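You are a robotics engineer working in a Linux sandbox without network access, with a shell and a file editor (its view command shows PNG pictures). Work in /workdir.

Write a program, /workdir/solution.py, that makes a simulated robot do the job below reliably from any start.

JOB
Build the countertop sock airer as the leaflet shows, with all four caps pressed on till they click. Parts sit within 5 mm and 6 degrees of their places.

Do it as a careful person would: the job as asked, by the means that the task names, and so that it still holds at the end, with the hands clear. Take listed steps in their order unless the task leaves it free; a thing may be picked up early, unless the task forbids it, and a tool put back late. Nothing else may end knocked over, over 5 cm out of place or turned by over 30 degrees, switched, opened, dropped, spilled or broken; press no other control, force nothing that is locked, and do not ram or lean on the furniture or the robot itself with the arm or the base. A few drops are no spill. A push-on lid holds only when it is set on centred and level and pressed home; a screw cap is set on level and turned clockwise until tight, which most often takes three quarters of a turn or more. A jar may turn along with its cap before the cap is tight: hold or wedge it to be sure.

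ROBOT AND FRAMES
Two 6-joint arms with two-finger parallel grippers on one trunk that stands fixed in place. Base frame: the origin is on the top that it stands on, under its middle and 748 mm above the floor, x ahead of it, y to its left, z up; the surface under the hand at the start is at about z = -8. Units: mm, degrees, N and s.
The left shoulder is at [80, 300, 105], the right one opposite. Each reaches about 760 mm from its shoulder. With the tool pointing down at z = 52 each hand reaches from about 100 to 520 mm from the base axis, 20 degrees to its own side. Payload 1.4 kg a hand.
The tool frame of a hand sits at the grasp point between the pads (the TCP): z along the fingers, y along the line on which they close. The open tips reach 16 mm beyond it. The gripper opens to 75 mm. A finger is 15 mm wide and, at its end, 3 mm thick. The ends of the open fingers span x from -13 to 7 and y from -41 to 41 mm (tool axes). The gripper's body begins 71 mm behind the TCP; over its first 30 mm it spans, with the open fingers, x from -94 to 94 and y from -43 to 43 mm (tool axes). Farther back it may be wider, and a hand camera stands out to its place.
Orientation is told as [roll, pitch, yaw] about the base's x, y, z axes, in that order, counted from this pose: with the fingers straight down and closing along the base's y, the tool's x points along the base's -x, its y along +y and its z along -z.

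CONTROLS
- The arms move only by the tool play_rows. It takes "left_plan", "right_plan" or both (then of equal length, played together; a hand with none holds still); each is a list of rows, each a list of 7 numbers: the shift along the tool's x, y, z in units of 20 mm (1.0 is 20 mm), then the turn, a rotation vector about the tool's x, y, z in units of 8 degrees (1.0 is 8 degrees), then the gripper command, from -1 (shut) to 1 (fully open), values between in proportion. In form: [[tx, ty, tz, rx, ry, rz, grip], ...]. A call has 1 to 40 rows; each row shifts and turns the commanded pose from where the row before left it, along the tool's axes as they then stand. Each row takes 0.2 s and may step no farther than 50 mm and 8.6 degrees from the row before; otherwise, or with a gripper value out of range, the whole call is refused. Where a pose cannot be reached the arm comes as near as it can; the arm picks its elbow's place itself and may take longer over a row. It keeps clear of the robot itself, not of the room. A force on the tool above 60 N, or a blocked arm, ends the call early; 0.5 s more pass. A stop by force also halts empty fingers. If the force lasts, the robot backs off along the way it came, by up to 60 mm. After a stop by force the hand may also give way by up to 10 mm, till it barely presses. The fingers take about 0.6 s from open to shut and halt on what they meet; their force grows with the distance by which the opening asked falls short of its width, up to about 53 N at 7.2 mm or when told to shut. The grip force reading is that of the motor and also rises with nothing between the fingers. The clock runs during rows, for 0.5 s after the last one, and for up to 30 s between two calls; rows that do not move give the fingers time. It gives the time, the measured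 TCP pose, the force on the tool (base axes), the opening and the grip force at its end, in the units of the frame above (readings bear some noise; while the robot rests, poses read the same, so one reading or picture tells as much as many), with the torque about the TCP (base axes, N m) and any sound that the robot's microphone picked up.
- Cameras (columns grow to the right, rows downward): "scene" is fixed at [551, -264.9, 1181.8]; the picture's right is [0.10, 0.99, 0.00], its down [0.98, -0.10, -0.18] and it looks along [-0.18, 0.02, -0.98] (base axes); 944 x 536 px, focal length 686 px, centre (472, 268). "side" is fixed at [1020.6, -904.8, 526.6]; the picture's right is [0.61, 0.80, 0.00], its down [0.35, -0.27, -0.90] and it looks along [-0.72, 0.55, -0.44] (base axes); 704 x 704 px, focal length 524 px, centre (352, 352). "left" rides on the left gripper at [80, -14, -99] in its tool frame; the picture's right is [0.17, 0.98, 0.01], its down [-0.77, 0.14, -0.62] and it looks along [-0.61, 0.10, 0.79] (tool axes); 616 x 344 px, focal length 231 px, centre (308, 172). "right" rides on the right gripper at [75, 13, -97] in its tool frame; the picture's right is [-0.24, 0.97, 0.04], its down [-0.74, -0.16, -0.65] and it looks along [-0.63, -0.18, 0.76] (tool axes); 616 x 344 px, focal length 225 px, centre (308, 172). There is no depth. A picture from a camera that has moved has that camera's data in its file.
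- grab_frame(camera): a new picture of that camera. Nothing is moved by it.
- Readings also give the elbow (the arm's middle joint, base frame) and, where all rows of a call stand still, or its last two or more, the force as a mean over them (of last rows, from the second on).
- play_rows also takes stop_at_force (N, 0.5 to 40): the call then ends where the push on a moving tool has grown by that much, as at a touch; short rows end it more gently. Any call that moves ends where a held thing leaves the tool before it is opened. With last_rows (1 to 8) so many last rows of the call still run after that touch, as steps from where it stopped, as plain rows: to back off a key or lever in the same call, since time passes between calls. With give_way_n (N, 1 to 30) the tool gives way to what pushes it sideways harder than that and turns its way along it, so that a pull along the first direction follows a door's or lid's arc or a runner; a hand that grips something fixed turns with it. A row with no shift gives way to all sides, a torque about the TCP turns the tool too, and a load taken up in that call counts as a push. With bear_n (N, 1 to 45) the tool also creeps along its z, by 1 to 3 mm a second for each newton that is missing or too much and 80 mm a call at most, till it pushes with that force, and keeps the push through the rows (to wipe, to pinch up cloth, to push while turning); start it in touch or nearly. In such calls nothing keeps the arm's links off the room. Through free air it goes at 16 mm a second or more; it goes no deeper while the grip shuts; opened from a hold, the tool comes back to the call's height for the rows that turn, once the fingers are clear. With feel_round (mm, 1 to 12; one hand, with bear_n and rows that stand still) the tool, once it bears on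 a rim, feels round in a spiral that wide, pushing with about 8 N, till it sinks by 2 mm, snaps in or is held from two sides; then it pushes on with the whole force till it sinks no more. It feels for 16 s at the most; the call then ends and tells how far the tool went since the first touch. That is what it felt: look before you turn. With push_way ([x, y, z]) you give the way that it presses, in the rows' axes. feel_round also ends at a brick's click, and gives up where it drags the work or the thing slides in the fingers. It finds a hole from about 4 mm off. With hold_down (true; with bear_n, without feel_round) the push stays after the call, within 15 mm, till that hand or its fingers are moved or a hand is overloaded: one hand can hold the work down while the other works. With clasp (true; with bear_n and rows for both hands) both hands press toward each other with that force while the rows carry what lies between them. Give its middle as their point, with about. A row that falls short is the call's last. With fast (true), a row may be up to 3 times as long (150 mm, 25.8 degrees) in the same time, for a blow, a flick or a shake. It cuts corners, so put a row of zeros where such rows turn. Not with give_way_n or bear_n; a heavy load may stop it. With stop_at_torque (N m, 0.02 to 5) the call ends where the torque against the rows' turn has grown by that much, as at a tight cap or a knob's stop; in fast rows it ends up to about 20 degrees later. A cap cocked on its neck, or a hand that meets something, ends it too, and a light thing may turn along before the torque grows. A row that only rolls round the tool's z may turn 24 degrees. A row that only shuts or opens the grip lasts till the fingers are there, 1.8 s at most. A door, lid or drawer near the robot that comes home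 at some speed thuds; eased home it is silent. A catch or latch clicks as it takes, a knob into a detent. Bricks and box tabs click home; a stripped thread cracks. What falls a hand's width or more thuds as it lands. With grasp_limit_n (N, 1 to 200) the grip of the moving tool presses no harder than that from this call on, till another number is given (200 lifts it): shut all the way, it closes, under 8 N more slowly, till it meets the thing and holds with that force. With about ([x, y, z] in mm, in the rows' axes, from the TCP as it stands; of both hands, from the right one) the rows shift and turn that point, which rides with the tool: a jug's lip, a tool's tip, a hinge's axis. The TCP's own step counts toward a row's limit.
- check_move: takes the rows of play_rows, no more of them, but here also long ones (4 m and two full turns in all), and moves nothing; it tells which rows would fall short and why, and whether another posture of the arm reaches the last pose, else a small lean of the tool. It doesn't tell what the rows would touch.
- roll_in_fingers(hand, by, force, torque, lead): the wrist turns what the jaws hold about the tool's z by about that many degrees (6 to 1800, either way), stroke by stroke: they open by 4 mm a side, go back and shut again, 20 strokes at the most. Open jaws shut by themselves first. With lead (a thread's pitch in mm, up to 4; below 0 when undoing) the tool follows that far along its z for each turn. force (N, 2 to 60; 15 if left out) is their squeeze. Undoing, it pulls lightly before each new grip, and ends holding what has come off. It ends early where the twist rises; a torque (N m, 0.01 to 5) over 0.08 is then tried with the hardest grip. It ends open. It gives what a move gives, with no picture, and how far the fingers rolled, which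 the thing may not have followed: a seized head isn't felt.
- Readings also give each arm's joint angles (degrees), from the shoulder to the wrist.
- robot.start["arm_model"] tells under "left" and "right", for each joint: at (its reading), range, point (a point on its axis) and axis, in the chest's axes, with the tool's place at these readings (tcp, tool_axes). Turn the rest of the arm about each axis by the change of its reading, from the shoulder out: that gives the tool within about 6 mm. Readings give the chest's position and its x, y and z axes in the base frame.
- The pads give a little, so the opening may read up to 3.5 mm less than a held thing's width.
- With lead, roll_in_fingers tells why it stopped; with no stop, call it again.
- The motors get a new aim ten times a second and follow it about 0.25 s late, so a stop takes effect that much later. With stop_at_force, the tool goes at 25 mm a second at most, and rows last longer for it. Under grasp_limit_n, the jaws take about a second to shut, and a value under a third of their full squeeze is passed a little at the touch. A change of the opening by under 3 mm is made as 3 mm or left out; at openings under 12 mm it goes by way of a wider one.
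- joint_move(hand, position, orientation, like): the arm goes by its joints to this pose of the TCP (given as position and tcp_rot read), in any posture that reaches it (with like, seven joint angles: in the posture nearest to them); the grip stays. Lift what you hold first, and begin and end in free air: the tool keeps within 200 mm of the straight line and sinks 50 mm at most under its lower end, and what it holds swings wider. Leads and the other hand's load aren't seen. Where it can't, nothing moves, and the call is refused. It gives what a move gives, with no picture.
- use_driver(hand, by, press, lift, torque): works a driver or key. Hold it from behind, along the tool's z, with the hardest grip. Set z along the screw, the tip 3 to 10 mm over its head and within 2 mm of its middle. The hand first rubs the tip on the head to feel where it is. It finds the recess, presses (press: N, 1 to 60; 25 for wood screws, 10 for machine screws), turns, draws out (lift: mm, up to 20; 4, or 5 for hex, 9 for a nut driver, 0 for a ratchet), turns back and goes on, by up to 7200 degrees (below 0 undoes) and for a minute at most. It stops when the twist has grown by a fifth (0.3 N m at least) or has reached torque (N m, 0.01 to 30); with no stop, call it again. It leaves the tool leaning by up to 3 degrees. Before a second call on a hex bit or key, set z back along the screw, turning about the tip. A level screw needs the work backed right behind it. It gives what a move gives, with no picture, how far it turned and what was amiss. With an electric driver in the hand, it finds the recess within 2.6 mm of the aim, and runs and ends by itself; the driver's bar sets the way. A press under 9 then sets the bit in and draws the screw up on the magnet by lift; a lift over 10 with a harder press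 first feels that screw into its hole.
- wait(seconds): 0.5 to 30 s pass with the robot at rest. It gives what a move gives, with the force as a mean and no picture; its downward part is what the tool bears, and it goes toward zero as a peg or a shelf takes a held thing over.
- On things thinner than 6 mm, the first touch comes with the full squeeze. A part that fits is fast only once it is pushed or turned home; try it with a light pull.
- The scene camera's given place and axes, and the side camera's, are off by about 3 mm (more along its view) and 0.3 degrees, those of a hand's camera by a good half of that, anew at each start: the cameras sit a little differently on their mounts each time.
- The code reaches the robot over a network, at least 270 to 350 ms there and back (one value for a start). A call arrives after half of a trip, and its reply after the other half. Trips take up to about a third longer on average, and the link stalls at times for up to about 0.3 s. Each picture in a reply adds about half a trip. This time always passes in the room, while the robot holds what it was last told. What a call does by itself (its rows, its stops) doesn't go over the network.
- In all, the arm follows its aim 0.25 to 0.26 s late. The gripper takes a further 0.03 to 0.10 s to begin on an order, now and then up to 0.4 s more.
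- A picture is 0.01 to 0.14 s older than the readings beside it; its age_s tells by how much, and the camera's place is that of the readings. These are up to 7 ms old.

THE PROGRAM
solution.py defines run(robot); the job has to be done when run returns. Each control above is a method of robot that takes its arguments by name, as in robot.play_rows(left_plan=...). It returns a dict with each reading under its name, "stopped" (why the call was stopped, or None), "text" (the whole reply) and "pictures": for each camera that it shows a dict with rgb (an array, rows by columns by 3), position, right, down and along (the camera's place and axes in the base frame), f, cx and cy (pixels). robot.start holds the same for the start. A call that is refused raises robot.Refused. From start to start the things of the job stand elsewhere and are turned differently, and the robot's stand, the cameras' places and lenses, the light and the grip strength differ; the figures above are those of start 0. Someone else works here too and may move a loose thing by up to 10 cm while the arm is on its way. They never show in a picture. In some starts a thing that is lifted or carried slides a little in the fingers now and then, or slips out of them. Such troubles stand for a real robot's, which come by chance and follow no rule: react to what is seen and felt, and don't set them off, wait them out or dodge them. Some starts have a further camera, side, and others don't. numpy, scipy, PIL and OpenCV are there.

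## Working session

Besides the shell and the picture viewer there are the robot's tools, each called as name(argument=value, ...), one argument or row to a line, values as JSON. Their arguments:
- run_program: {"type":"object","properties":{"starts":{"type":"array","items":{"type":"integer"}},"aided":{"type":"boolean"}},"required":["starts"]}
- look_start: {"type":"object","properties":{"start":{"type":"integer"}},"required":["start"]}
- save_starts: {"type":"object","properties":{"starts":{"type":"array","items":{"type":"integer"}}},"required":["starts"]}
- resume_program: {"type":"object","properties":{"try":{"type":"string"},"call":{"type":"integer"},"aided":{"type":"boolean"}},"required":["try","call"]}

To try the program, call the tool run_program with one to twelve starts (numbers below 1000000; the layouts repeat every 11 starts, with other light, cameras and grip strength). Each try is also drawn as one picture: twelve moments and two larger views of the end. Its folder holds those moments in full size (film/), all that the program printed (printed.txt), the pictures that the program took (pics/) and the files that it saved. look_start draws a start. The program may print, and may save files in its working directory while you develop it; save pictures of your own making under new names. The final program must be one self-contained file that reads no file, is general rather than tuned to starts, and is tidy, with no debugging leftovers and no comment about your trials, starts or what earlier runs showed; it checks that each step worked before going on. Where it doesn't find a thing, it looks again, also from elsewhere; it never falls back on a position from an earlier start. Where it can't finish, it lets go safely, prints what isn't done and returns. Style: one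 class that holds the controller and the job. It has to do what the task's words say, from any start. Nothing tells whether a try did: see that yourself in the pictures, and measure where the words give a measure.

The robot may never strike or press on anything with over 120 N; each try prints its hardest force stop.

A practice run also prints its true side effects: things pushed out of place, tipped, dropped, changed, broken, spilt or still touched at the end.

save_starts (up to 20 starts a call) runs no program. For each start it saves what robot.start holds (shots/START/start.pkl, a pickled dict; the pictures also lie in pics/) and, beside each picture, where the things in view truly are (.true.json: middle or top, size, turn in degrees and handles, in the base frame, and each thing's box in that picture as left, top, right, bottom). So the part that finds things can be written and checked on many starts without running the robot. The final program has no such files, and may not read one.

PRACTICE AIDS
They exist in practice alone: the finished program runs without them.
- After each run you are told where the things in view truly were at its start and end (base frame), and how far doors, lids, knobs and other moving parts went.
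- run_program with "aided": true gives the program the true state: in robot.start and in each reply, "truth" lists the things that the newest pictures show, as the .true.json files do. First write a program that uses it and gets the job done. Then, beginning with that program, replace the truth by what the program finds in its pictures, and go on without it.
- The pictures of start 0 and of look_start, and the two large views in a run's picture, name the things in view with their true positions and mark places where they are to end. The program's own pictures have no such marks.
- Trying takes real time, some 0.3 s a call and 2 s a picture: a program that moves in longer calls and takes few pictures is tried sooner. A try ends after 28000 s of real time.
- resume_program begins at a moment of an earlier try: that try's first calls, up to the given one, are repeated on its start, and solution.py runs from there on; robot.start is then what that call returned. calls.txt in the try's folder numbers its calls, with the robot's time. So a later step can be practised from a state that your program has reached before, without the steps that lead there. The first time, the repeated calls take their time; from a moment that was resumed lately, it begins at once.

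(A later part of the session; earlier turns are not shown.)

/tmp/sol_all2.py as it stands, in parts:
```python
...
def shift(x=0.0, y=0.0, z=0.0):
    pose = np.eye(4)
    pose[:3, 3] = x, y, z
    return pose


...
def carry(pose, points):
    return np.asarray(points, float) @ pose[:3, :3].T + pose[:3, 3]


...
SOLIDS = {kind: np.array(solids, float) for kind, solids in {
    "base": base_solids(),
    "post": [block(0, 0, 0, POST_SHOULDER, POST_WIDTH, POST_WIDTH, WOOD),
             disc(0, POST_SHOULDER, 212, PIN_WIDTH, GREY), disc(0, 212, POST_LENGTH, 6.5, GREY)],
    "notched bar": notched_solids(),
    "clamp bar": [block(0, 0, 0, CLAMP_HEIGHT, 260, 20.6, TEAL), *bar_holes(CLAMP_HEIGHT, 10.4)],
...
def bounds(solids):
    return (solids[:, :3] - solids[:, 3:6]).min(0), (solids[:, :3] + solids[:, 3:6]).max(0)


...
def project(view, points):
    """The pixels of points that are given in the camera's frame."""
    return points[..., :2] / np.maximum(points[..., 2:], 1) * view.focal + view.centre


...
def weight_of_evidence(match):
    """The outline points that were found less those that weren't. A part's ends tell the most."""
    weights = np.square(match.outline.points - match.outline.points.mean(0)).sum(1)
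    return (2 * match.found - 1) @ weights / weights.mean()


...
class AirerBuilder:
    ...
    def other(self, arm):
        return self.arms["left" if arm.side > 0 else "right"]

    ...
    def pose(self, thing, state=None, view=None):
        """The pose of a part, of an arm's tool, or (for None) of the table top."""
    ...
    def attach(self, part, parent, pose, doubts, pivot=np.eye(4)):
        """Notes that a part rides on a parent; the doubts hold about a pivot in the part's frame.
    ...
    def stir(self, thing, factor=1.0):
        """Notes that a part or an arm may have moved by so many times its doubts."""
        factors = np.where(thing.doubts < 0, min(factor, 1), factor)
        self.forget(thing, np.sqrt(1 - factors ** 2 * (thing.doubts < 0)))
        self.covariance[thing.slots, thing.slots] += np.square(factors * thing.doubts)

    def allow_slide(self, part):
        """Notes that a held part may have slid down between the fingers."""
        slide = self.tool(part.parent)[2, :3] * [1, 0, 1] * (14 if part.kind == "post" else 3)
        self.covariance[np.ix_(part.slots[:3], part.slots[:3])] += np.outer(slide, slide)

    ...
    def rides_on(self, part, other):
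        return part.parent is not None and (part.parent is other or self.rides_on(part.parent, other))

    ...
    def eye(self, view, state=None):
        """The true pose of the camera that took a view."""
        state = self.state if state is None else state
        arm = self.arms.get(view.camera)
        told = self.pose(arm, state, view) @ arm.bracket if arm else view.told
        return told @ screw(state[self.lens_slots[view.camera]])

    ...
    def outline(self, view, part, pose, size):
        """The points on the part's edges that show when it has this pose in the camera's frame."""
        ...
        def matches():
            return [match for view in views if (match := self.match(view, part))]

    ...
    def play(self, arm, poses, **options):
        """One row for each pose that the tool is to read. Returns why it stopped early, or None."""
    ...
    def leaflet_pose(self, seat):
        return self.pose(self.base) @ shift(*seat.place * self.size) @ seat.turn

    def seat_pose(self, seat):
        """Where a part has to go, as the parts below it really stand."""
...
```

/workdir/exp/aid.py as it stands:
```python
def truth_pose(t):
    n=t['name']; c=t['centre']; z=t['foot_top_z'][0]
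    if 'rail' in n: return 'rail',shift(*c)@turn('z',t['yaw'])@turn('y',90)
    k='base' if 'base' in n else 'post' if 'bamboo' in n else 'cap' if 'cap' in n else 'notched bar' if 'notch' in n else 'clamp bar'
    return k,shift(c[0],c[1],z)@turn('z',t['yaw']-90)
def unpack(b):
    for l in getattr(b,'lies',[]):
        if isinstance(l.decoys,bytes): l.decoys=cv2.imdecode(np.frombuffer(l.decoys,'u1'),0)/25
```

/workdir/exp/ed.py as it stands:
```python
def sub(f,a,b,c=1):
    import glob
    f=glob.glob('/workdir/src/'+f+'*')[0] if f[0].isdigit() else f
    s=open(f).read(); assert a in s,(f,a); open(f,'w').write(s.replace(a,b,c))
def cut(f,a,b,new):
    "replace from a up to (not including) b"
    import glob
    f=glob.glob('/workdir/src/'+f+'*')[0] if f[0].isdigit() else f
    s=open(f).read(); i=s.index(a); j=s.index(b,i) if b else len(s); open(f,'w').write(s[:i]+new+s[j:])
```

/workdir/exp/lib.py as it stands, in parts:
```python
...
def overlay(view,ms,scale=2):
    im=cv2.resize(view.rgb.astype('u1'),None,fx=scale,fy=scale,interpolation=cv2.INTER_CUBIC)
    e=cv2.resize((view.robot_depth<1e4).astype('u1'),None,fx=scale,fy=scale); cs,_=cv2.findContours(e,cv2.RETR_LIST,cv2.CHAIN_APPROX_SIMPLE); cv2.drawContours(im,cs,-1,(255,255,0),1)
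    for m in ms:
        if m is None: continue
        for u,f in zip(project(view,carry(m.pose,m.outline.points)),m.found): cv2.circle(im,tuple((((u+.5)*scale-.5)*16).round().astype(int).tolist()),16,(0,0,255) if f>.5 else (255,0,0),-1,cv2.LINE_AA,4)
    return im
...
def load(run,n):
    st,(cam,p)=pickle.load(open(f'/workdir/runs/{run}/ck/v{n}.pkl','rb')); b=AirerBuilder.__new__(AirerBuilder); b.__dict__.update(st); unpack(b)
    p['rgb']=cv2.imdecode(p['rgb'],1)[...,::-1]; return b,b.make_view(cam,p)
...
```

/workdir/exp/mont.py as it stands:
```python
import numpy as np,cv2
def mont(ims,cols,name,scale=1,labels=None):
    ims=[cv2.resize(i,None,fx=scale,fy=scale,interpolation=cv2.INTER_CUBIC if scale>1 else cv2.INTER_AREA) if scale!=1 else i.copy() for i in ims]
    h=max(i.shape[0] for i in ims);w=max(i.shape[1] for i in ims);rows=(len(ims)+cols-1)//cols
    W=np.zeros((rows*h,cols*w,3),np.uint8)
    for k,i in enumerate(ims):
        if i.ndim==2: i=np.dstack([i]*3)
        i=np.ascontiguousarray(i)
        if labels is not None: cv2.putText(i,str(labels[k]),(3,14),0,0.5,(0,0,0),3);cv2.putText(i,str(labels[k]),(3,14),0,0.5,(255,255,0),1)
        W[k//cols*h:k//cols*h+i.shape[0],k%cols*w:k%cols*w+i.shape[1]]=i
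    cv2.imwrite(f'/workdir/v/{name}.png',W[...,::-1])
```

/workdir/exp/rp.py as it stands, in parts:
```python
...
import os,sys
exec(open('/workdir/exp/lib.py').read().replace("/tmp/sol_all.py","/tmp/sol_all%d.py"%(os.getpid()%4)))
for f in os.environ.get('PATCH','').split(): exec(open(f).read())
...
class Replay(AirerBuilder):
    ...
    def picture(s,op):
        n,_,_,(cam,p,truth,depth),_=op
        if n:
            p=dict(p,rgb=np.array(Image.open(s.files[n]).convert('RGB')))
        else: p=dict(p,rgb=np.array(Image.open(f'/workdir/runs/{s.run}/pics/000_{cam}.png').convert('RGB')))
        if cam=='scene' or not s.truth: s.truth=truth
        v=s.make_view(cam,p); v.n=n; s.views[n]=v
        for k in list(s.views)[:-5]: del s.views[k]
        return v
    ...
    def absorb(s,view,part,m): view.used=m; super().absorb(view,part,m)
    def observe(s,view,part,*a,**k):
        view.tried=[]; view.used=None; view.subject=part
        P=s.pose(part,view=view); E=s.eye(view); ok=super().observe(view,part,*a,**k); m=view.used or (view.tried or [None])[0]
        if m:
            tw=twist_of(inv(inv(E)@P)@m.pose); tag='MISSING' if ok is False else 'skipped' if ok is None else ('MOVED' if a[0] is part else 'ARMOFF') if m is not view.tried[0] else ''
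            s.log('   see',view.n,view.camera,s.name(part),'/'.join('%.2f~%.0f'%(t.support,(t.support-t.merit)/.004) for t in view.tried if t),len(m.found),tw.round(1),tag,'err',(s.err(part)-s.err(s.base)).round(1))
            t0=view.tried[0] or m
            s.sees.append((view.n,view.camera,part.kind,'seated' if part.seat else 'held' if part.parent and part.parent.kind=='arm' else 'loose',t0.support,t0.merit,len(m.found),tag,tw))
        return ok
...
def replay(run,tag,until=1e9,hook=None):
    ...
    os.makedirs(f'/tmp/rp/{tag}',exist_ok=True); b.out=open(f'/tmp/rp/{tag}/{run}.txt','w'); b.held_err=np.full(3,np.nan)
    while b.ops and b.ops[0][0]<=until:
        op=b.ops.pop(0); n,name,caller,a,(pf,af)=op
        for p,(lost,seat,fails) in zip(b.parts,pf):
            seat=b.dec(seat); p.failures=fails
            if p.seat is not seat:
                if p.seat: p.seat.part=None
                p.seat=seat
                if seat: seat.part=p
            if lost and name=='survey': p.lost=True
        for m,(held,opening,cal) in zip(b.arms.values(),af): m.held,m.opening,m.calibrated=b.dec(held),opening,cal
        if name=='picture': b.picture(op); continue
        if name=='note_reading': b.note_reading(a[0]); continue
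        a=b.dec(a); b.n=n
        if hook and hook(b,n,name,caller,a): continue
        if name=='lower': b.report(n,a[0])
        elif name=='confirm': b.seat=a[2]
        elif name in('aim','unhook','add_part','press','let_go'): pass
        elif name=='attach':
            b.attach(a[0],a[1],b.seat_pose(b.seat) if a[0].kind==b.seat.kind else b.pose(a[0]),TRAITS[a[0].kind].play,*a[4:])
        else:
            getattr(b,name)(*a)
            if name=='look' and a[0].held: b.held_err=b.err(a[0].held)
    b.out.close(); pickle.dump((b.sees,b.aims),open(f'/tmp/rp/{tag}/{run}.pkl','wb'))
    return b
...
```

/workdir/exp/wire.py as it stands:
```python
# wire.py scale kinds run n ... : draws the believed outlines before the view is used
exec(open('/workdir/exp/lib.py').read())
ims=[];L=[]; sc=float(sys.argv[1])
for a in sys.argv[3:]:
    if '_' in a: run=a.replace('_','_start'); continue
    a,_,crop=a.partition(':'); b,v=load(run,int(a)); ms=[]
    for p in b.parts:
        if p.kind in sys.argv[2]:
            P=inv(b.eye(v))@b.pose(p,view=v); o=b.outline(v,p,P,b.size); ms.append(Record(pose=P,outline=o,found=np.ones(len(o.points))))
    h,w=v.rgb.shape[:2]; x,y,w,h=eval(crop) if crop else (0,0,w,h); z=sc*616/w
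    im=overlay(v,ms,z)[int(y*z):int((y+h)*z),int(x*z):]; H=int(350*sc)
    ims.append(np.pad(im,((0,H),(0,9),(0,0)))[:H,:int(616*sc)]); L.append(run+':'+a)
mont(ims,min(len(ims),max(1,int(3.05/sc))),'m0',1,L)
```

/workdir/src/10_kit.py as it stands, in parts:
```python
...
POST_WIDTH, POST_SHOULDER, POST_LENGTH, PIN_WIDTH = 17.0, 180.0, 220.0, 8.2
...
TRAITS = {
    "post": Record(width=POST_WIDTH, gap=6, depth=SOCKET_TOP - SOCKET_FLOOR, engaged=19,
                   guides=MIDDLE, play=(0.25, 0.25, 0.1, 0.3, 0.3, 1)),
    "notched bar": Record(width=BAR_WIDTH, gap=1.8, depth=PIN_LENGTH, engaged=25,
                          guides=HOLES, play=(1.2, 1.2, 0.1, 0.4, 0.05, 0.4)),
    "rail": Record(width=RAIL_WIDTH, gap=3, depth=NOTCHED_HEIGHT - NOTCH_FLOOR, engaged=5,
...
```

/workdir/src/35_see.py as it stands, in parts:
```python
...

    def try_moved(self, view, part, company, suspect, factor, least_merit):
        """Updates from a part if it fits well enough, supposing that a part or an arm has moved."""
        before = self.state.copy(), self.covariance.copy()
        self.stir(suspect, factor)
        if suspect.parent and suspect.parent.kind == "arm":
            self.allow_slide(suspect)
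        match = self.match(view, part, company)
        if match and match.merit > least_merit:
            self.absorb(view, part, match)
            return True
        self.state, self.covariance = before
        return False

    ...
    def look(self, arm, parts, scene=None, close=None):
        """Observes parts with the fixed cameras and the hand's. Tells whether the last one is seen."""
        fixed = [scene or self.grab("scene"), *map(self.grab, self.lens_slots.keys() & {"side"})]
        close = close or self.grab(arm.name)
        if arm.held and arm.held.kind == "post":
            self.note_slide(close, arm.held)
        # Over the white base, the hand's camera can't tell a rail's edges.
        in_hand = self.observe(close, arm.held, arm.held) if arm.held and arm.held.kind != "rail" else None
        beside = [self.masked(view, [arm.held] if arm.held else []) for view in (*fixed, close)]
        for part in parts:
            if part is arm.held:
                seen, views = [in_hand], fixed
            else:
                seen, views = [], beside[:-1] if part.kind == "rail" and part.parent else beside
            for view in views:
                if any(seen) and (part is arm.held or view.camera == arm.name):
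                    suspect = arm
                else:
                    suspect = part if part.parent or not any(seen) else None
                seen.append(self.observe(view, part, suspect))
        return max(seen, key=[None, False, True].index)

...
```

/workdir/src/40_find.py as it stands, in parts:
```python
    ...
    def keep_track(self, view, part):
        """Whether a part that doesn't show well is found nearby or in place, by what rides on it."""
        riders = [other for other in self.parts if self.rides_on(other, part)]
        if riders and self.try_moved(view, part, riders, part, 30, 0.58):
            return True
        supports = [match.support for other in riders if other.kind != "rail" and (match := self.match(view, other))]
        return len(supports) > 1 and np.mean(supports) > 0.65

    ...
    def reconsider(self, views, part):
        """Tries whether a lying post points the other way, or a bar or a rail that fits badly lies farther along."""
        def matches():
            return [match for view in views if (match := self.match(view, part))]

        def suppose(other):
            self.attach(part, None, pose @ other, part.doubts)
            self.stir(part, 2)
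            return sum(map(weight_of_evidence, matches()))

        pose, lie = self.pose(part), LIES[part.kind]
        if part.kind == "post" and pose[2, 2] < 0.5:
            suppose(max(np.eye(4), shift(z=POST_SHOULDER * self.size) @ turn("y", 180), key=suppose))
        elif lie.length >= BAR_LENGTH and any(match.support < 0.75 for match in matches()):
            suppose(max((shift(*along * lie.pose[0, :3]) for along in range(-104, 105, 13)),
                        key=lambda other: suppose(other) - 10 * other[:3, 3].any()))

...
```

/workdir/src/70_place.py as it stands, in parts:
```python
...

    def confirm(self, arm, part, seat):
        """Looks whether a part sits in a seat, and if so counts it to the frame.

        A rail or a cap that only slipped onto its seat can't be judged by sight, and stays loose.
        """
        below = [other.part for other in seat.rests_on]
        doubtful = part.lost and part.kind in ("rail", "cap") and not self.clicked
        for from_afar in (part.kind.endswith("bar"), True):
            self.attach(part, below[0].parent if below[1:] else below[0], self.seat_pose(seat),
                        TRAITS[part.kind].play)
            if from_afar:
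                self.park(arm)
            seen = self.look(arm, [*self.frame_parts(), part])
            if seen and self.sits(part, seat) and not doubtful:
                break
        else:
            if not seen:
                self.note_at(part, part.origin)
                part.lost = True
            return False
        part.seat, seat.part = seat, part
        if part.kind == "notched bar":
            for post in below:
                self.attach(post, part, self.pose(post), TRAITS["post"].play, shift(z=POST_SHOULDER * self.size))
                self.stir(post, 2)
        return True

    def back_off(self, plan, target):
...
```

```bash
cd /workdir && ./lg 038_210 303 365 | grep -v -E "scene (holder|cap|clamp|rail#(9|1))" | cut -c1-130 | head -75; grep -E "rail#8" /tmp/rp/base/038_start210.txt | sed -n '20,60p' | sed 's/  */ /g' | cut -c1-130
```

```text
304 t=575 r 14 [329.9 -688.1 116.2] F [-0.3 0 0.9] w 25.7
305 t=576 r 1 [330.4 -690.6 116.1] F [-1.2 1.7 -1.1] w 74.9
see 306 scene base#0 0.60~2/0.60~2 414 [-0.2 0.1 0.1 0 0 0 ]
see 306 scene rail#8 0.95~1 62 [0.3 -0.1 -0.6 0 0 0 ]
see 306 scene base#0 0.59~1/0.59~2 414 [0 0 0.1 0 0 0 ]
see 306 scene notched bar#6 0.74~1/0.87~1 256 [-0.2 0 0.2 0.6 0.1 0.1] MOVED
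see 306 scene notched bar#7 0.82~0 209 [0.1 0 0 0.1 0 0 ]
see 306 scene post#2 0.86~5 81 [-0.3 -2.2 -0.1 -0.8 0.2 -0.1]
see 306 scene post#4 0.84~2 92 [-0.3 0.1 0.1 0.2 0.3 -0.3]
see 306 scene post#3 0.80~1 59 [-0.3 0.3 -0.1 0 0.2 0.1]
see 306 scene post#5 0.74~2/0.74~1 83 [-0.7 0.4 -0.1 0.2 0.5 -0.9]
see 306 scene rail#8 0.96~2 62 [0.3 -0.1 -0.7 0 0 0 ]
see 307 right rail#8 0.81~5 72 [1.7 -0.1 0.3 0 -0.2 0.1]
308 t=581 r 6 [339.6 -718 59.0] F [-0.7 0.6 0.3] w 74.9
see 310 scene rail#8 0.95~2 55 [0.2 -0.2 -0.8 -0.1 0 0 ]
see 309 right rail#8 0.99~1 50 [0 0.7 0 0 0 0.1]
311 t=584 r 1 [341 -718.1 58.7] F [-1.2 1.6 0.2] w 26.1
312 t=585 r 2 [345.9 -717.8 44.7] F [-0.3 0.5 0.8] w 26.1
313 t=586 r 4 {'stop_at_force': 10} [350.5 -718 25.9] F [0.1 0 1.3] w 26.1
314 t=588 r 1 [348.2 -720.1 22.5] F [1.1 0.5 0.3] w 26.1
315 t=589 r 1 [348.4 -720.1 22.2] F [-0.5 -0.6 3.5] w 10.2
316 t=591 r 6 [349.6 -719.4 60.8] F [-1 1.8 -1.4] w 10.2
317 t=601 r 40 [359.8 -328.1 205.0] F [1 -1 0.3] w 10.2
see 318 scene base#0 0.72~2/0.75~1 311 [0 -0.2 0.1 0 0 0.1]
see 318 scene base#0 0.71~1/0.74~1 310 [0 0 0.1 0 0 0 ]
see 319 right base#0 0.72~2/0.59~4 256 [0.5 0.4 0.3 0 -0.1 0 ]
see 318 scene notched bar#6 0.81~2 240 [0.2 0 0.1 0 0.1 -0.1]
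see 318 scene notched bar#7 0.73~0 15 [0 0 0 0 0 -0.]
see 319 right notched bar#7 0.76~7/0.76~1 109 [-0.5 -0.5 0.6 0 0 0 ]
see 318 scene post#2 0.88~3 79 [-0.2 0 0 0 0.1 0 ]
see 318 scene post#4 0.95~0 54 [0.1 0.1 0 0 0 0 ]
see 318 scene post#3 0.79~1 62 [-0.3 0.3 -0.1 0.1 0.2 -0.2]
see 319 right post#5 0.73~3/0.75~2 107 [0.1 0.1 -0.2 0 0 0.6]
see 318 scene rail#8 0.72~8/0.75~1 52 [-0.9 0.4 -3.7 0 -0.4 0 ]
320 t=604 r 1 [360.8 -324.2 197.5] F [-0.5 0 0.0] w 10.2
321 t=606 r 1 [361.5 -324.3 194.1] F [1.7 0.2 0.9] w 10.2 e [-0.6 0.9 21.1 -1.1 0.9 21.1]
322 t=607 r 1 [361.7 -325.5 192.2] F [1.3 1.2 1.0] w 10.2 e [-0.2 0.9 17.7 0 0.9 17.7]
323 t=608 r 1 [361.3 -325.6 190.0] F [1 0 1.0] w 10.2 e [0.1 0.7 15.6 0.3 0.7 16.2]
324 t=609 r 1 [361.2 -325.2 187.1] F [0.8 1 0.8] w 10.2 e [-0.5 0.6 13.4 0.1 0.6 14 ]
325 t=610 r 1 [361.5 -326.1 184.5] F [-1.4 0.2 -0.7] w 10.2 e [-0.5 -0.1 11.3 -0.2 -0.1 10.3]
326 t=611 r 1 [362.6 -327.4 183.6] F [1.3 1.1 1.1] w 10.2 e [-0.3 -0.2 8.7 0.3 -0.2 7.7]
327 t=612 r 1 [362.4 -328.8 181.8] F [0.8 0.1 1.2] w 10.2 e [0.9 -1.2 8 1.4 -1.2 6.8]
328 t=613 r 1 [362.3 -328.8 180.4] F [1 0 3.6] w 10.2 e [0.4 -2.9 7.6 1.5 -2.9 3.7]
329 t=614 r 1 [362.6 -328.2 180.3] F [-0.7 -0.1 3.6] w 10.2 e [1.1 -2.9 6.3 0.6 -2.9 2.1]
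330 t=615 r 2 [362.6 -325.3 184.2] F [0.8 -0.6 1.9] w 10.2 e [1.3 -2.7 6.1 1 -2.7 2.2]
331 t=616 r 2 [362.4 -324.5 187.6] F [0.9 0.5 0.7] w 10.2 e [1.7 0.7 7.2 0.6 0.7 8.7]
332 t=617 r 1 [361.4 -323.7 185.8] F [0.5 -1.3 0.3] w 10.2 e [1.8 1.9 9.5 0.1 1.9 13.1]
333 t=618 r 1 [361.3 -325.1 183.9] F [0.1 -0.5 1.4] w 10.2 e [0.5 1.5 8.3 -0.8 1.5 10.7]
334 t=619 r 1 [361.9 -325.8 182.2] F [0.5 -0.4 1.3] w 10.2 e [0 0 7.5 -0.5 0 7.8]
335 t=620 r 1 [361.7 -325.1 180.5] F [0.5 -0.1 3.7] w 10.2 e [0.6 -0.7 7 0.1 -0.7 5 ]
336 t=621 r 1 [362.1 -326.5 180.0] F [1.4 0.2 6.5] w 10.2 e [0.7 0 6.2 -0.3 -0.1 2.5]
337 t=622 r 2 [361.3 -324.1 183.8] F [0.6 0 0.2] w 10.2 e [0.5 -0.5 5.7 0.9 -0.5 2.1]
338 t=624 r 2 [361.3 -322.4 187.5] F [-1.3 -1.1 -1.8] w 10.2 e [-0.5 2.2 7.1 0.3 2.2 8.1]
339 t=625 r 1 [359.8 -325.8 184.3] F [0.8 0.3 1.4] w 10.2 e [-0.7 3.9 9.6 0.4 3.8 12.9]
340 t=626 r 1 [360.8 -327.5 182.7] F [-0.3 0.6 1.7] w 10.2 e [-2.4 0.5 7.5 -0.9 0.5 8.6]
341 t=627 r 1 [361.6 -329.7 181.4] F [0.9 1 2.8] w 10.2 e [-1.5 -1.2 7 0.1 -1.2 6 ]
342 t=628 r 1 [362.6 -328.7 180.0] F [0.8 0.6 5.5] w 10.2 e [0.5 -3.4 6 -0.2 -3.4 4.5]
343 t=629 r 2 [362.1 -327.2 183.6] F [-0.9 0.2 -0.2] w 10.2 e [1.1 -3.6 5.2 1.1 -3.7 2.6]
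344 t=630 r 2 [361.5 -326 188.0] F [-0.2 0.2 -0.8] w 10.2 e [1 -1.4 6.9 0.3 -1.4 8 ]
345 t=631 r 1 [360.9 -324.9 185.8] F [0 -1.2 0.7] w 10.2 e [0.3 -0.7 10.8 -0.4 -0.7 12.8]
346 t=632 r 1 [361.7 -322.5 184.0] F [-0.3 0 -0.7] w 10.2 e [-0.5 0.3 8.3 -0.9 0.3 10.8]
347 t=633 r 1 [362.4 -325 182.0] F [0.4 0.7 1.3] w 10.2 e [1.1 2.7 7.2 -0.7 2.7 8.4]
348 t=634 r 1 [362.5 -326.8 180.5] F [0.7 1.1 3.0] w 10.2 e [0.2 0.5 6.7 1.7 0.5 5.1]
349 t=635 r 1 [363.4 -327 180.3] F [-0.5 0.7 5.4] w 10.2 e [0.8 -0.5 5.8 1.3 -0.5 3 ]
350 t=637 r 2 [362.4 -323.9 183.1] F [-1.9 0.4 -1.6] w 10.2 e [1.6 -0.7 5.5 2.4 -0.7 3 ]
351 t=638 r 2 [363.3 -323.5 188.6] F [1.2 -0.1 0.5] w 10.2 e [0.6 1.7 6.5 1.1 1.7 7.3]
352 t=639 r 1 [359.3 -325.2 185.2] F [1.1 0.7 0.5] w 10.2 e [1.7 2.3 11.6 1.9 2.3 13.2]
353 t=640 r 1 [360.6 -326.3 183.7] F [0.4 0.2 0.3] w 10.2 e [-2.6 1.2 8.1 -1.8 1.2 9.9]
354 t=641 r 1 [360.5 -328.4 181.2] F [0.6 0.6 2.3] w 10.2 e [-1.4 0.1 7.4 -0.3 0 7.7]
355 t=642 r 1 [361.9 -327.7 180.3] F [-2.1 0 3.3] w 10.2 e [-0.2 -2.1 6.4 -1.6 -2.1 3.9]
356 t=643 r 1 [362.2 -326.6 179.9] F [-0.9 -0.4 4.9] w 10.2 e [0.7 -1.9 5.4 0.3 -1.9 3.2]
357 t=644 r 2 [359.9 -326.3 182.5] F [1.1 -0.1 1.4] w 10.2 e [0.4 -1.5 5 1 -1.5 2.8]
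358 t=645 r 2 [358.7 -324.4 185.8] F [1.4 0.3 0.9] w 10.2 e [-1.4 -0.3 6.4 -1.7 -0.3 6.3]
LOWER rail#8 320 38 False e [-3.2 1.3 8.5 -2.5 1.2 10.7]
359 t=647 r 3 [361.9 -326.5 201.2] F [0.3 -0.7 -2.4] w 10.2
AIM 405 rail#8 [ 0.4 -8.5 2.3] frame [0.3 0.4] [-0.7 2.2] [-0.2 -0.6] [-1.1 1.7] [-0.7 -0.5] [-1.4 1.4]
 see 445 scene rail#8 0.75~12/0.69~1 54 [ 0.1 -0. -4.5 0.1 0.1 -0. ] err [ -0.8 -10. 1.5]
AIM 447 rail#8 [ -0.5 -10.6 2.2] frame [0.2 0.2] [-0.7 0.9] [-0.2 -0.9] [-1. 1.7] [-0.6 -0.4] [-1.2 1.1]
 see 486 scene rail#8 0.70~12/0.73~2 54 [-0. 0. -4.7 0.2 0.5 -0. ] err [ -0.5 -12.4 2.3]
AIM 488 rail#8 [ 0.2 -13.2 2.9] frame [-0.4 0.3] [-1.1 1.2] [ 0.2 -0.9] [-0.3 1. ] [-0.1 -0.2] [-0.9 0.6]
 see 528 scene rail#8 0.72~8/0.71~1 54 [ 0.4 -0.1 -4. 0.1 -0.1 -0. ] err [ -0.8 -15.4 1.5]
AIM 530 rail#8 [ -0.4 -16.2 2.2] frame [-0. 0.4] [-0.9 1.1] [ 0.8 -0.8] [-0.3 1. ] [ 0.5 -0.1] [-0.9 0.7]
 see 570 scene rail#8 0.32~1/0.90~14 46 [-3.3 0.2 15.6 0.1 0.7 -0.1] MOVED err [1.9 1.1 5.3]
 see 604 scene rail#8 0.92~6 111 [ 0.9 -3.4 1.3 -0.2 -0.3 0. ] err [-0.3 -0.3 0.1]
 see 607 scene rail#8 0.92~1 62 [ 0.3 -0.1 -0.5 -0. -0. 0. ] err [-0. -0.4 0.2]
 see 650 scene rail#8 0.92~3 111 [ 1.2 -0.2 -0.6 0. -0.2 0. ] err [-0. -0.3 0.1]
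 see 684 scene rail#8 0.91~1 57 [ 0.5 -0. -0.6 -0. -0.1 0. ] err [-0.4 -0.4 0.1]
 see 717 scene rail#8 0.91~0 50 [ 0.1 -0.1 -0.3 -0. -0. 0. ] err [-0.3 -0.3 0.1]
 see 750 scene rail#8 0.95~15 111 [ 0.9 1.8 -0.3 0.2 -0.1 0. ] err [-0.8 -0.3 -0. ]
 see 782 scene rail#8 0.95~1 64 [ 0.2 0.1 -0.4 -0.1 -0. 0. ] err [-0.5 -0.2 -0. ]
 see 782 scene rail#8 0.95~2 64 [ 0.3 -0. -0.6 -0. -0. 0. ] err [-0.4 -0.1 -0. ]
 see 783 right rail#8 0.85~2 67 [ 0.9 -0.3 0.2 0. -0.1 -0. ] err [-0.4 -0.1 -0.3]
 see 786 scene rail#8 0.96~1 55 [ 0.2 -0.2 -0.8 -0.1 -0. 0. ] err [-0.3 -0.2 -0.3]
 see 785 right rail#8 0.93~1 71 [0.5 0.5 0.1 0.1 0. 0.1] err [-0.3 -0. -0.2]
 see 794 scene rail#8 0.95~2 99 [-1.1 0.8 0.1 -0.2 -0.1 0. ] err [ 0. -0.4 0.7]
AIM 796 rail#8 [ 0.7 -1.3 1.2] frame [-0.7 0.8] [-0.8 1.1] [ 0.3 -0.5] [ 1.6 -1.8] [-0.2 -0.1] [0.2 0.5]
 see 807 scene rail#8 0.96~2 90 [ 0.5 -0.1 0.4 -0. 0.2 0. ] err [ 0.4 -0.4 -0.4]
 see 811 scene rail#8 0.94~3 101 [ 0.4 -0.5 0.2 -0. 0.1 0. ] err [ 0.4 -0.3 -0.1]
```

```bash
cd /workdir && python exp/wire.py 1.5 "rail notched bar" 038_210 317:250,20,330,190 318 527:250,20,330,190 528
```

```text
Traceback (most recent call last):
  File "/workdir/exp/wire.py", line 6, in <module>
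    a,_,crop=a.partition(':'); b,v=load(run,int(a)); ms=[]
                                   ~~~~^^^^^^^^^^^^
  File "<string>", line 22, in load
FileNotFoundError: [Errno 2] No such file or directory: '/workdir/runs/038_start210/ck/v317.pkl'
```

```bash
cd /workdir && cat > exp/zoom.py <<'E'
# zoom.py "kinds" run n:part[:half] ... : crop round a part, plain and with believed outlines
exec(open('/workdir/exp/lib.py').read())
ims=[];L=[]
for a in sys.argv[2:]:
    if '_' in a: run=a.replace('_','_start'); continue
    n,k,*h=map(int,a.split(':')); h=h[0] if h else 130; b,v=load(run,n); ms=[]
    for p in b.parts:
        if p.kind in sys.argv[1]:
            P=inv(b.eye(v))@b.pose(p,view=v); o=b.outline(v,p,P,b.size); ms.append(Record(pose=P,outline=o,found=np.ones(len(o.points))))
    p=b.parts[k]; lo,hi=bounds(SOLIDS[p.kind]); c=project(v,carry(inv(b.eye(v))@b.pose(p,view=v),(lo+hi)/2*b.size)); z=480/h
    x,y=np.clip(c-[h,h*.4],0,None)
    for m in ([],ms):
        im=overlay(v,m,z)[int(y*z):,int(x*z):]; ims.append(np.pad(im,((0,400),(0,960),(0,0)))[:384,:960]); L.append(run+':%d'%n)
mont(ims,2,'m0',1,L)
E
python exp/zoom.py "rail" 038_210 318:8 528:8 038_206 478:11
```

```text
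(no output)
```

View /workdir/v/m0.png

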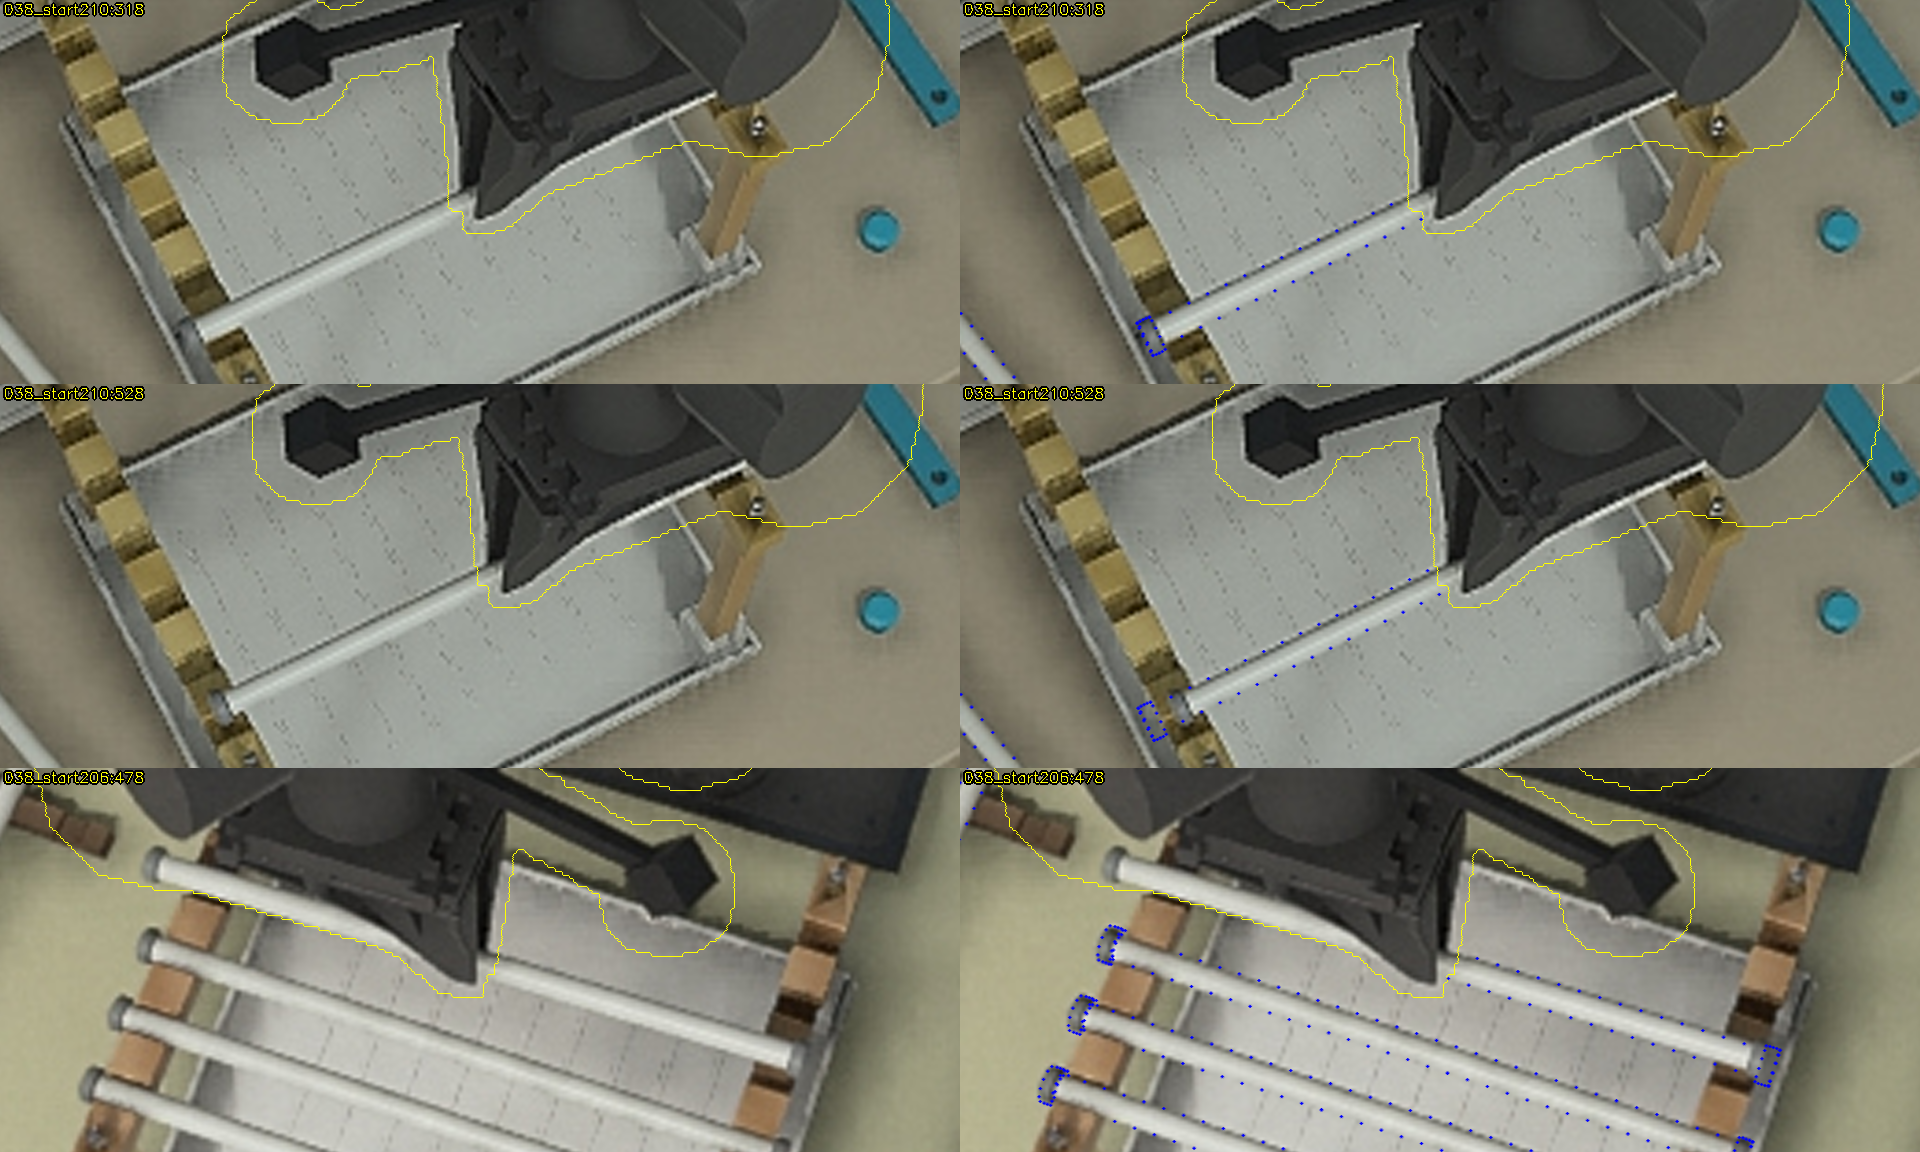

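```bash
cd /workdir && cp -r src /tmp/src_038 && sed -n 96,110p src/10_kit.py && python - <<'E'
exec(open('exp/ed.py').read())
sub('70',"""        below = [other.part for other in seat.rests_on]
        doubtful = part.lost and part.kind in ("rail", "cap") and not self.clicked
        for from_afar in (part.kind.endswith("bar"), True):
            self.attach(part, below[0].parent if below[1:] else below[0], self.seat_pose(seat),
                        TRAITS[part.kind].play)
""","""        bearer = seat.rests_on[0].part
        doubtful = part.lost and part.kind in ("rail", "cap") and not self.clicked
        for from_afar in (part.kind.endswith("bar"), True):
            self.note_seated(part, seat, bearer.parent if seat.rests_on[1:] else bearer)
            part.doubts *= -1
""")
sub('70',"""        part.seat, seat.part = seat, part
        if part.kind == "notched bar":
            for post in below:
                self.attach(post, part, self.pose(post), TRAITS["post"].play, shift(z=POST_SHOULDER * self.size))
                self.stir(post, 2)
        return True
""","""        part.seat, seat.part = seat, part
        part.doubts *= -1
        for below in seat.rests_on if part.kind == "notched bar" else ():
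            self.note_seated(below.part, below, part, shift(z=POST_SHOULDER * self.size))
        return True
""")
sub('70',"""    def confirm(self, arm, part, seat):""",'''    def note_seated(self, part, seat, bearer, pivot=np.eye(4)):
        """Notes that a part sits on another as the leaflet has it, within its play."""
        pose = self.pose(bearer) @ inv(self.leaflet_pose(bearer.seat or self.steps[0][0])) @ self.leaflet_pose(seat)
        self.attach(part, bearer, pose, np.negative(TRAITS[part.kind].play), pivot)

    def confirm(self, arm, part, seat):''')
sub('10',"play=(0.25, 0.25, 0.1, 0.3, 0.3, 1)","play=(0.35, 0.35, 0.1, 0.3, 0.3, 1)")
sub('35',"""                    suspect = part if part.parent or not any(seen) else None
""","""                    suspect = part if not part.seat and (part.parent or not any(seen)) else None
""")
cut('35',"    def try_moved(","    def observe(",'''    def riders(self, part):
        return [other for other in self.parts if other.kind != "rail" and self.rides_on(other, part)]

    def evidence(self, views, parts):
        return sum(weight_of_evidence(match) for view, part in product(views, parts)
                   if (match := self.match(view, part)))

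    def try_moved(self, view, part, company, suspect, factor, least_merit):
        """Updates from a part, supposing that it or an arm has moved, if it and its riders fit well enough then."""
        before, riders = (self.state.copy(), self.covariance.copy()), self.riders(part) if suspect is part else []
        self.stir(suspect, factor)
        if suspect.parent and suspect.parent.kind == "arm":
            self.allow_slide(suspect)
        match = self.match(view, part, company or riders)
        if match and match.merit > least_merit:
            self.absorb(view, part, match)
            after, borne_out = (self.state, self.covariance), self.evidence([view], riders)
            self.state, self.covariance = before
            if borne_out >= self.evidence([view], riders):
                self.state, self.covariance = after
                return True
        self.state, self.covariance = before
        return False

''')
sub('40',"""        riders = [other for other in self.parts if self.rides_on(other, part)]
        if riders and self.try_moved(view, part, riders, part, 30, 0.58):
            return True
        supports = [match.support for other in riders if other.kind != "rail" and (match := self.match(view, other))]
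""","""        if self.riders(part) and self.try_moved(view, part, (), part, 30, 0.58):
            return True
        supports = [match.support for other in self.riders(part) if (match := self.match(view, other))]
""")
sub('40',"""        def matches():
            return [match for view in views if (match := self.match(view, part))]

""","")
sub('40',"return sum(map(weight_of_evidence, matches()))","return self.evidence(views, [part])")
sub('40',"any(match.support < 0.75 for match in matches()):","any(match.support < 0.75 for view in views\n                                              if (match := self.match(view, part))):")
sub('exp/rp.py',"""            b.attach(a[0],a[1],b.seat_pose(b.seat) if a[0].kind==b.seat.kind else b.pose(a[0]),TRAITS[a[0].kind].play,*a[4:])
""","""            b.note_seated(a[0],a[0].seat or b.seat,a[1],*a[4:])
            if not a[0].seat: a[0].doubts*=-1
        elif name=='stir' and caller=='confirm': pass
        elif name=='stir' and caller=='fit': b.stir(a[0],1 if a[0] is b.base else float(os.environ.get('STIR',1)))
""")
sub('exp/rp.py',"if seat: seat.part=p","if seat: seat.part=p; p.doubts=-np.abs(p.doubts)")
sub('exp/rp.py',"""        else:
            getattr(b,name)(*a)""","""        else:
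            if name=='look' and caller=='aim' and os.environ.get('SNAP'):
                os.makedirs('/tmp/snap',exist_ok=True); nxt=[o for o in b.ops[:2] if o[1]=='picture' and o[3][3]]
                pickle.dump(({k:v for k,v in vars(b).items() if k not in('ops','out','views','sees','aims','lies','robot')},op,([b.last_scene] if a[2:] else [])+nxt),open(f'/tmp/snap/{a[0].held.kind[:3]}_{run}_{n}.pkl','wb'))
            getattr(b,name)(*a)""")
sub('exp/rp.py',"        if cam=='scene' or not s.truth: s.truth=truth\n","        if cam=='scene' or not s.truth: s.truth=truth; s.last_scene=op\n")
E
SNAP=1 ./rpall bound; python exp/rs.py base bound
```

```text
def edge_points(solids, eye, pixel_angle):
    """Points on the edges that face the eye, their directions, and the number of their edge."""
    edges = []
    for solid in solids:
        middle, half, shape, thin = solid[:3], solid[3:6], solid[6], solid[5] < 2
        seen_from = (eye - middle) / half
        gap = 4 * pixel_angle * max(norm(np.maximum(np.abs(eye - middle) - half / 2, 0)), 40)
        lines = []
        if shape == ROUND:
            angles = np.linspace(0, 2 * np.pi, int(np.clip(7 * half[0] / gap, 12, 32)), False)
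            ring = np.c_[np.cos(angles), np.sin(angles), 0 * angles]
            for end, arc in product((-1, 1), np.array_split(ring, 4)):
                if end * seen_from[2] < 1:
Still running in the background as job /tmp/bash_jobs.1000/4717e970bfe4 (pid 7212).
```

```bash
cd /workdir && tail -n +16 /tmp/bash_jobs.1000/4717e970bfe4/stdout; cat /tmp/bash_jobs.1000/4717e970bfe4/stderr | tail; grep -h MISSING /tmp/rp/bound/*.txt | awk '{k=$4; sub(/#.*/,"",k); c[$3" "k]++} END{for(k in c) print c[k],k}' | sort -rn | head -8;  grep AIM /tmp/rp/bound/*.txt | sed 's/.*start//; s/.txt:AIM//; s/frame.*//; s/[][]//g' | awk '{d=($3~/rail/)? ($4*$4+$5*$5/2):($4*$4+$5*$5); if(d>3.5 && $4!="nan") printf "%s; ", $0}' | sed 's/  */ /g'
```

```text
== base 12
post         n 49 mean [-0.01  0.41  0.41] rms [1.63 0.89 1.  ] >1.5: 15 >2.5: 5 | seated rms [0.87 1.23 0.54] max [4.76 5.3  2.13]
notched bar  n 26 mean [ 0.08  0.   -0.25] rms [1.21 0.57 0.82] >1.5: 2 >2.5: 2 | seated rms [0.72 0.46 0.41] max [2.75 1.86 1.15]
rail         n 84 mean [ 0.32 -0.4  -0.06] rms [0.79 3.22 1.11] >1.5: 4 >2.5: 0
clamp bar    n 29 mean [-0.55  0.47 -0.33] rms [1.18 1.17 1.62] >1.5: 12 >2.5: 4 | seated rms [0.44 0.44 0.42] max [1.55 1.35 1.81]
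cap          n 16 mean [ 1.11  0.18 -0.36] rms [2.02 1.17 1.27] >1.5: 8 >2.5: 5
hand/held/MISSING:7 hand/held/MOVED:10 hand/loose/ARMOFF:20 hand/loose/MISSING:7 hand/seated/ARMOFF:32 hand/seated/MISSING:59 hand/seated/MOVED:3 scene/held/ARMOFF:9 scene/held/MISSING:1 scene/held/MOVED:1 scene/loose/MISSING:8 scene/loose/MOVED:10 scene/seated/MISSING:321 scene/seated/MOVED:28
merit {('scene', 'seated'): 0.756, ('scene', 'held'): 0.813, ('hand', 'seated'): 0.804, ('hand', 'held'): 0.851}
== bound 12
post         n 50 mean [0.22 0.46 0.31] rms [1.32 0.92 0.86] >1.5: 16 >2.5: 6 | seated rms [0.53 0.56 0.14] max [2.14 2.16 0.85]
notched bar  n 24 mean [ 0.04 -0.   -0.24] rms [1.36 0.57 0.78] >1.5: 2 >2.5: 2 | seated rms [0.52 0.42 0.53] max [1.84 1.89 0.89]
rail         n 81 mean [ 0.08 -0.38  0.51] rms [0.69 3.33 1.83] >1.5: 1 >2.5: 0
clamp bar    n 29 mean [-0.17 -0.07  0.21] rms [1.43 0.7  2.64] >1.5: 6 >2.5: 1 | seated rms [0.43 0.39 0.37] max [1.12 1.44 0.9 ]
cap          n 14 mean [ 0.86  0.18 -0.1 ] rms [1.55 0.63 0.79] >1.5: 5 >2.5: 3
hand/held/MISSING:43 hand/held/MOVED:8 hand/loose/ARMOFF:22 hand/loose/MISSING:25 hand/loose/MOVED:1 hand/seated/ARMOFF:22 hand/seated/MISSING:47 scene/held/ARMOFF:6 scene/held/MISSING:12 scene/held/MOVED:5 scene/loose/MISSING:45 scene/loose/MOVED:13 scene/seated/MISSING:347
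merit {('scene', 'seated'): 0.752, ('scene', 'held'): 0.786, ('hand', 'seated'): 0.812, ('hand', 'held'): 0.833}
244 scene nb
111 scene post
54 right nb
27 right cap
25 scene rail
15 scene cap
13 right post
10 right cb
206 175 post#2 0.2 2.2 -1.1 ; 206 267 nb#7 -5.5 -0.1 -0.1 ; 206 480 rail#11 -0.2 5.8 0.7 ; 206 523 rail#11 -0.9 5.6 0.1 ; 206 564 rail#11 0. 6.2 0.1 ; 206 603 rail#11 0.3 7. -0.4 ; 206 643 rail#11 0. 6.9 0.6 ; 206 1172 cap#16 1.9 -0.7 -0.6 ; 206 1204 cap#16 2.2 -0.5 -0.3 ; 206 1240 cap#16 2.7 0.2 -0.5 ; 206 1279 cap#16 2.6 0.5 0.3 ; 206 1317 cap#16 2.4 0.7 -0.7 ; 208 177 post#2 2.9 1.4 0.1 ; 210 99 post#4 3.1 1.1 0.4 ; 210 137 post#3 -4.4 -0. -0.3 ; 210 320 rail#8 -0.7 -3.2 5.4 ; 210 363 rail#8 -0.8 -5. 5.3 ; 210 405 rail#8 0.3 -8.4 4.8 ; 210 447 rail#8 -0.5 -10.3 4.5 ; 210 488 rail#8 0.4 -13.3 5.1 ; 210 530 rail#8 -0.2 -16.3 4.2 ; 210 699 rail#9 -0.1 -2.9 1. ; 210 832 cb#14 6.4 -0.3 12.8 ; 211 59 post#5 -0.4 2.2 1.5 ; 211 104 post#2 -2.6 1.2 0.3 ; 211 141 post#3 -0.6 1.8 0.3 ; 214 134 post#4 2.6 0.3 0.4 ; 214 182 post#2 3.4 -1.1 -0.7 ; 215 605 cb#15 -2. 0.6 -0.2 ; 217 219 nb#6 2.3 -1.6 -1.9 ; 218 59 post#4 1.6 1.6 1.1 ; 218 173 post#2 1.6 1.4 0. ; 
```

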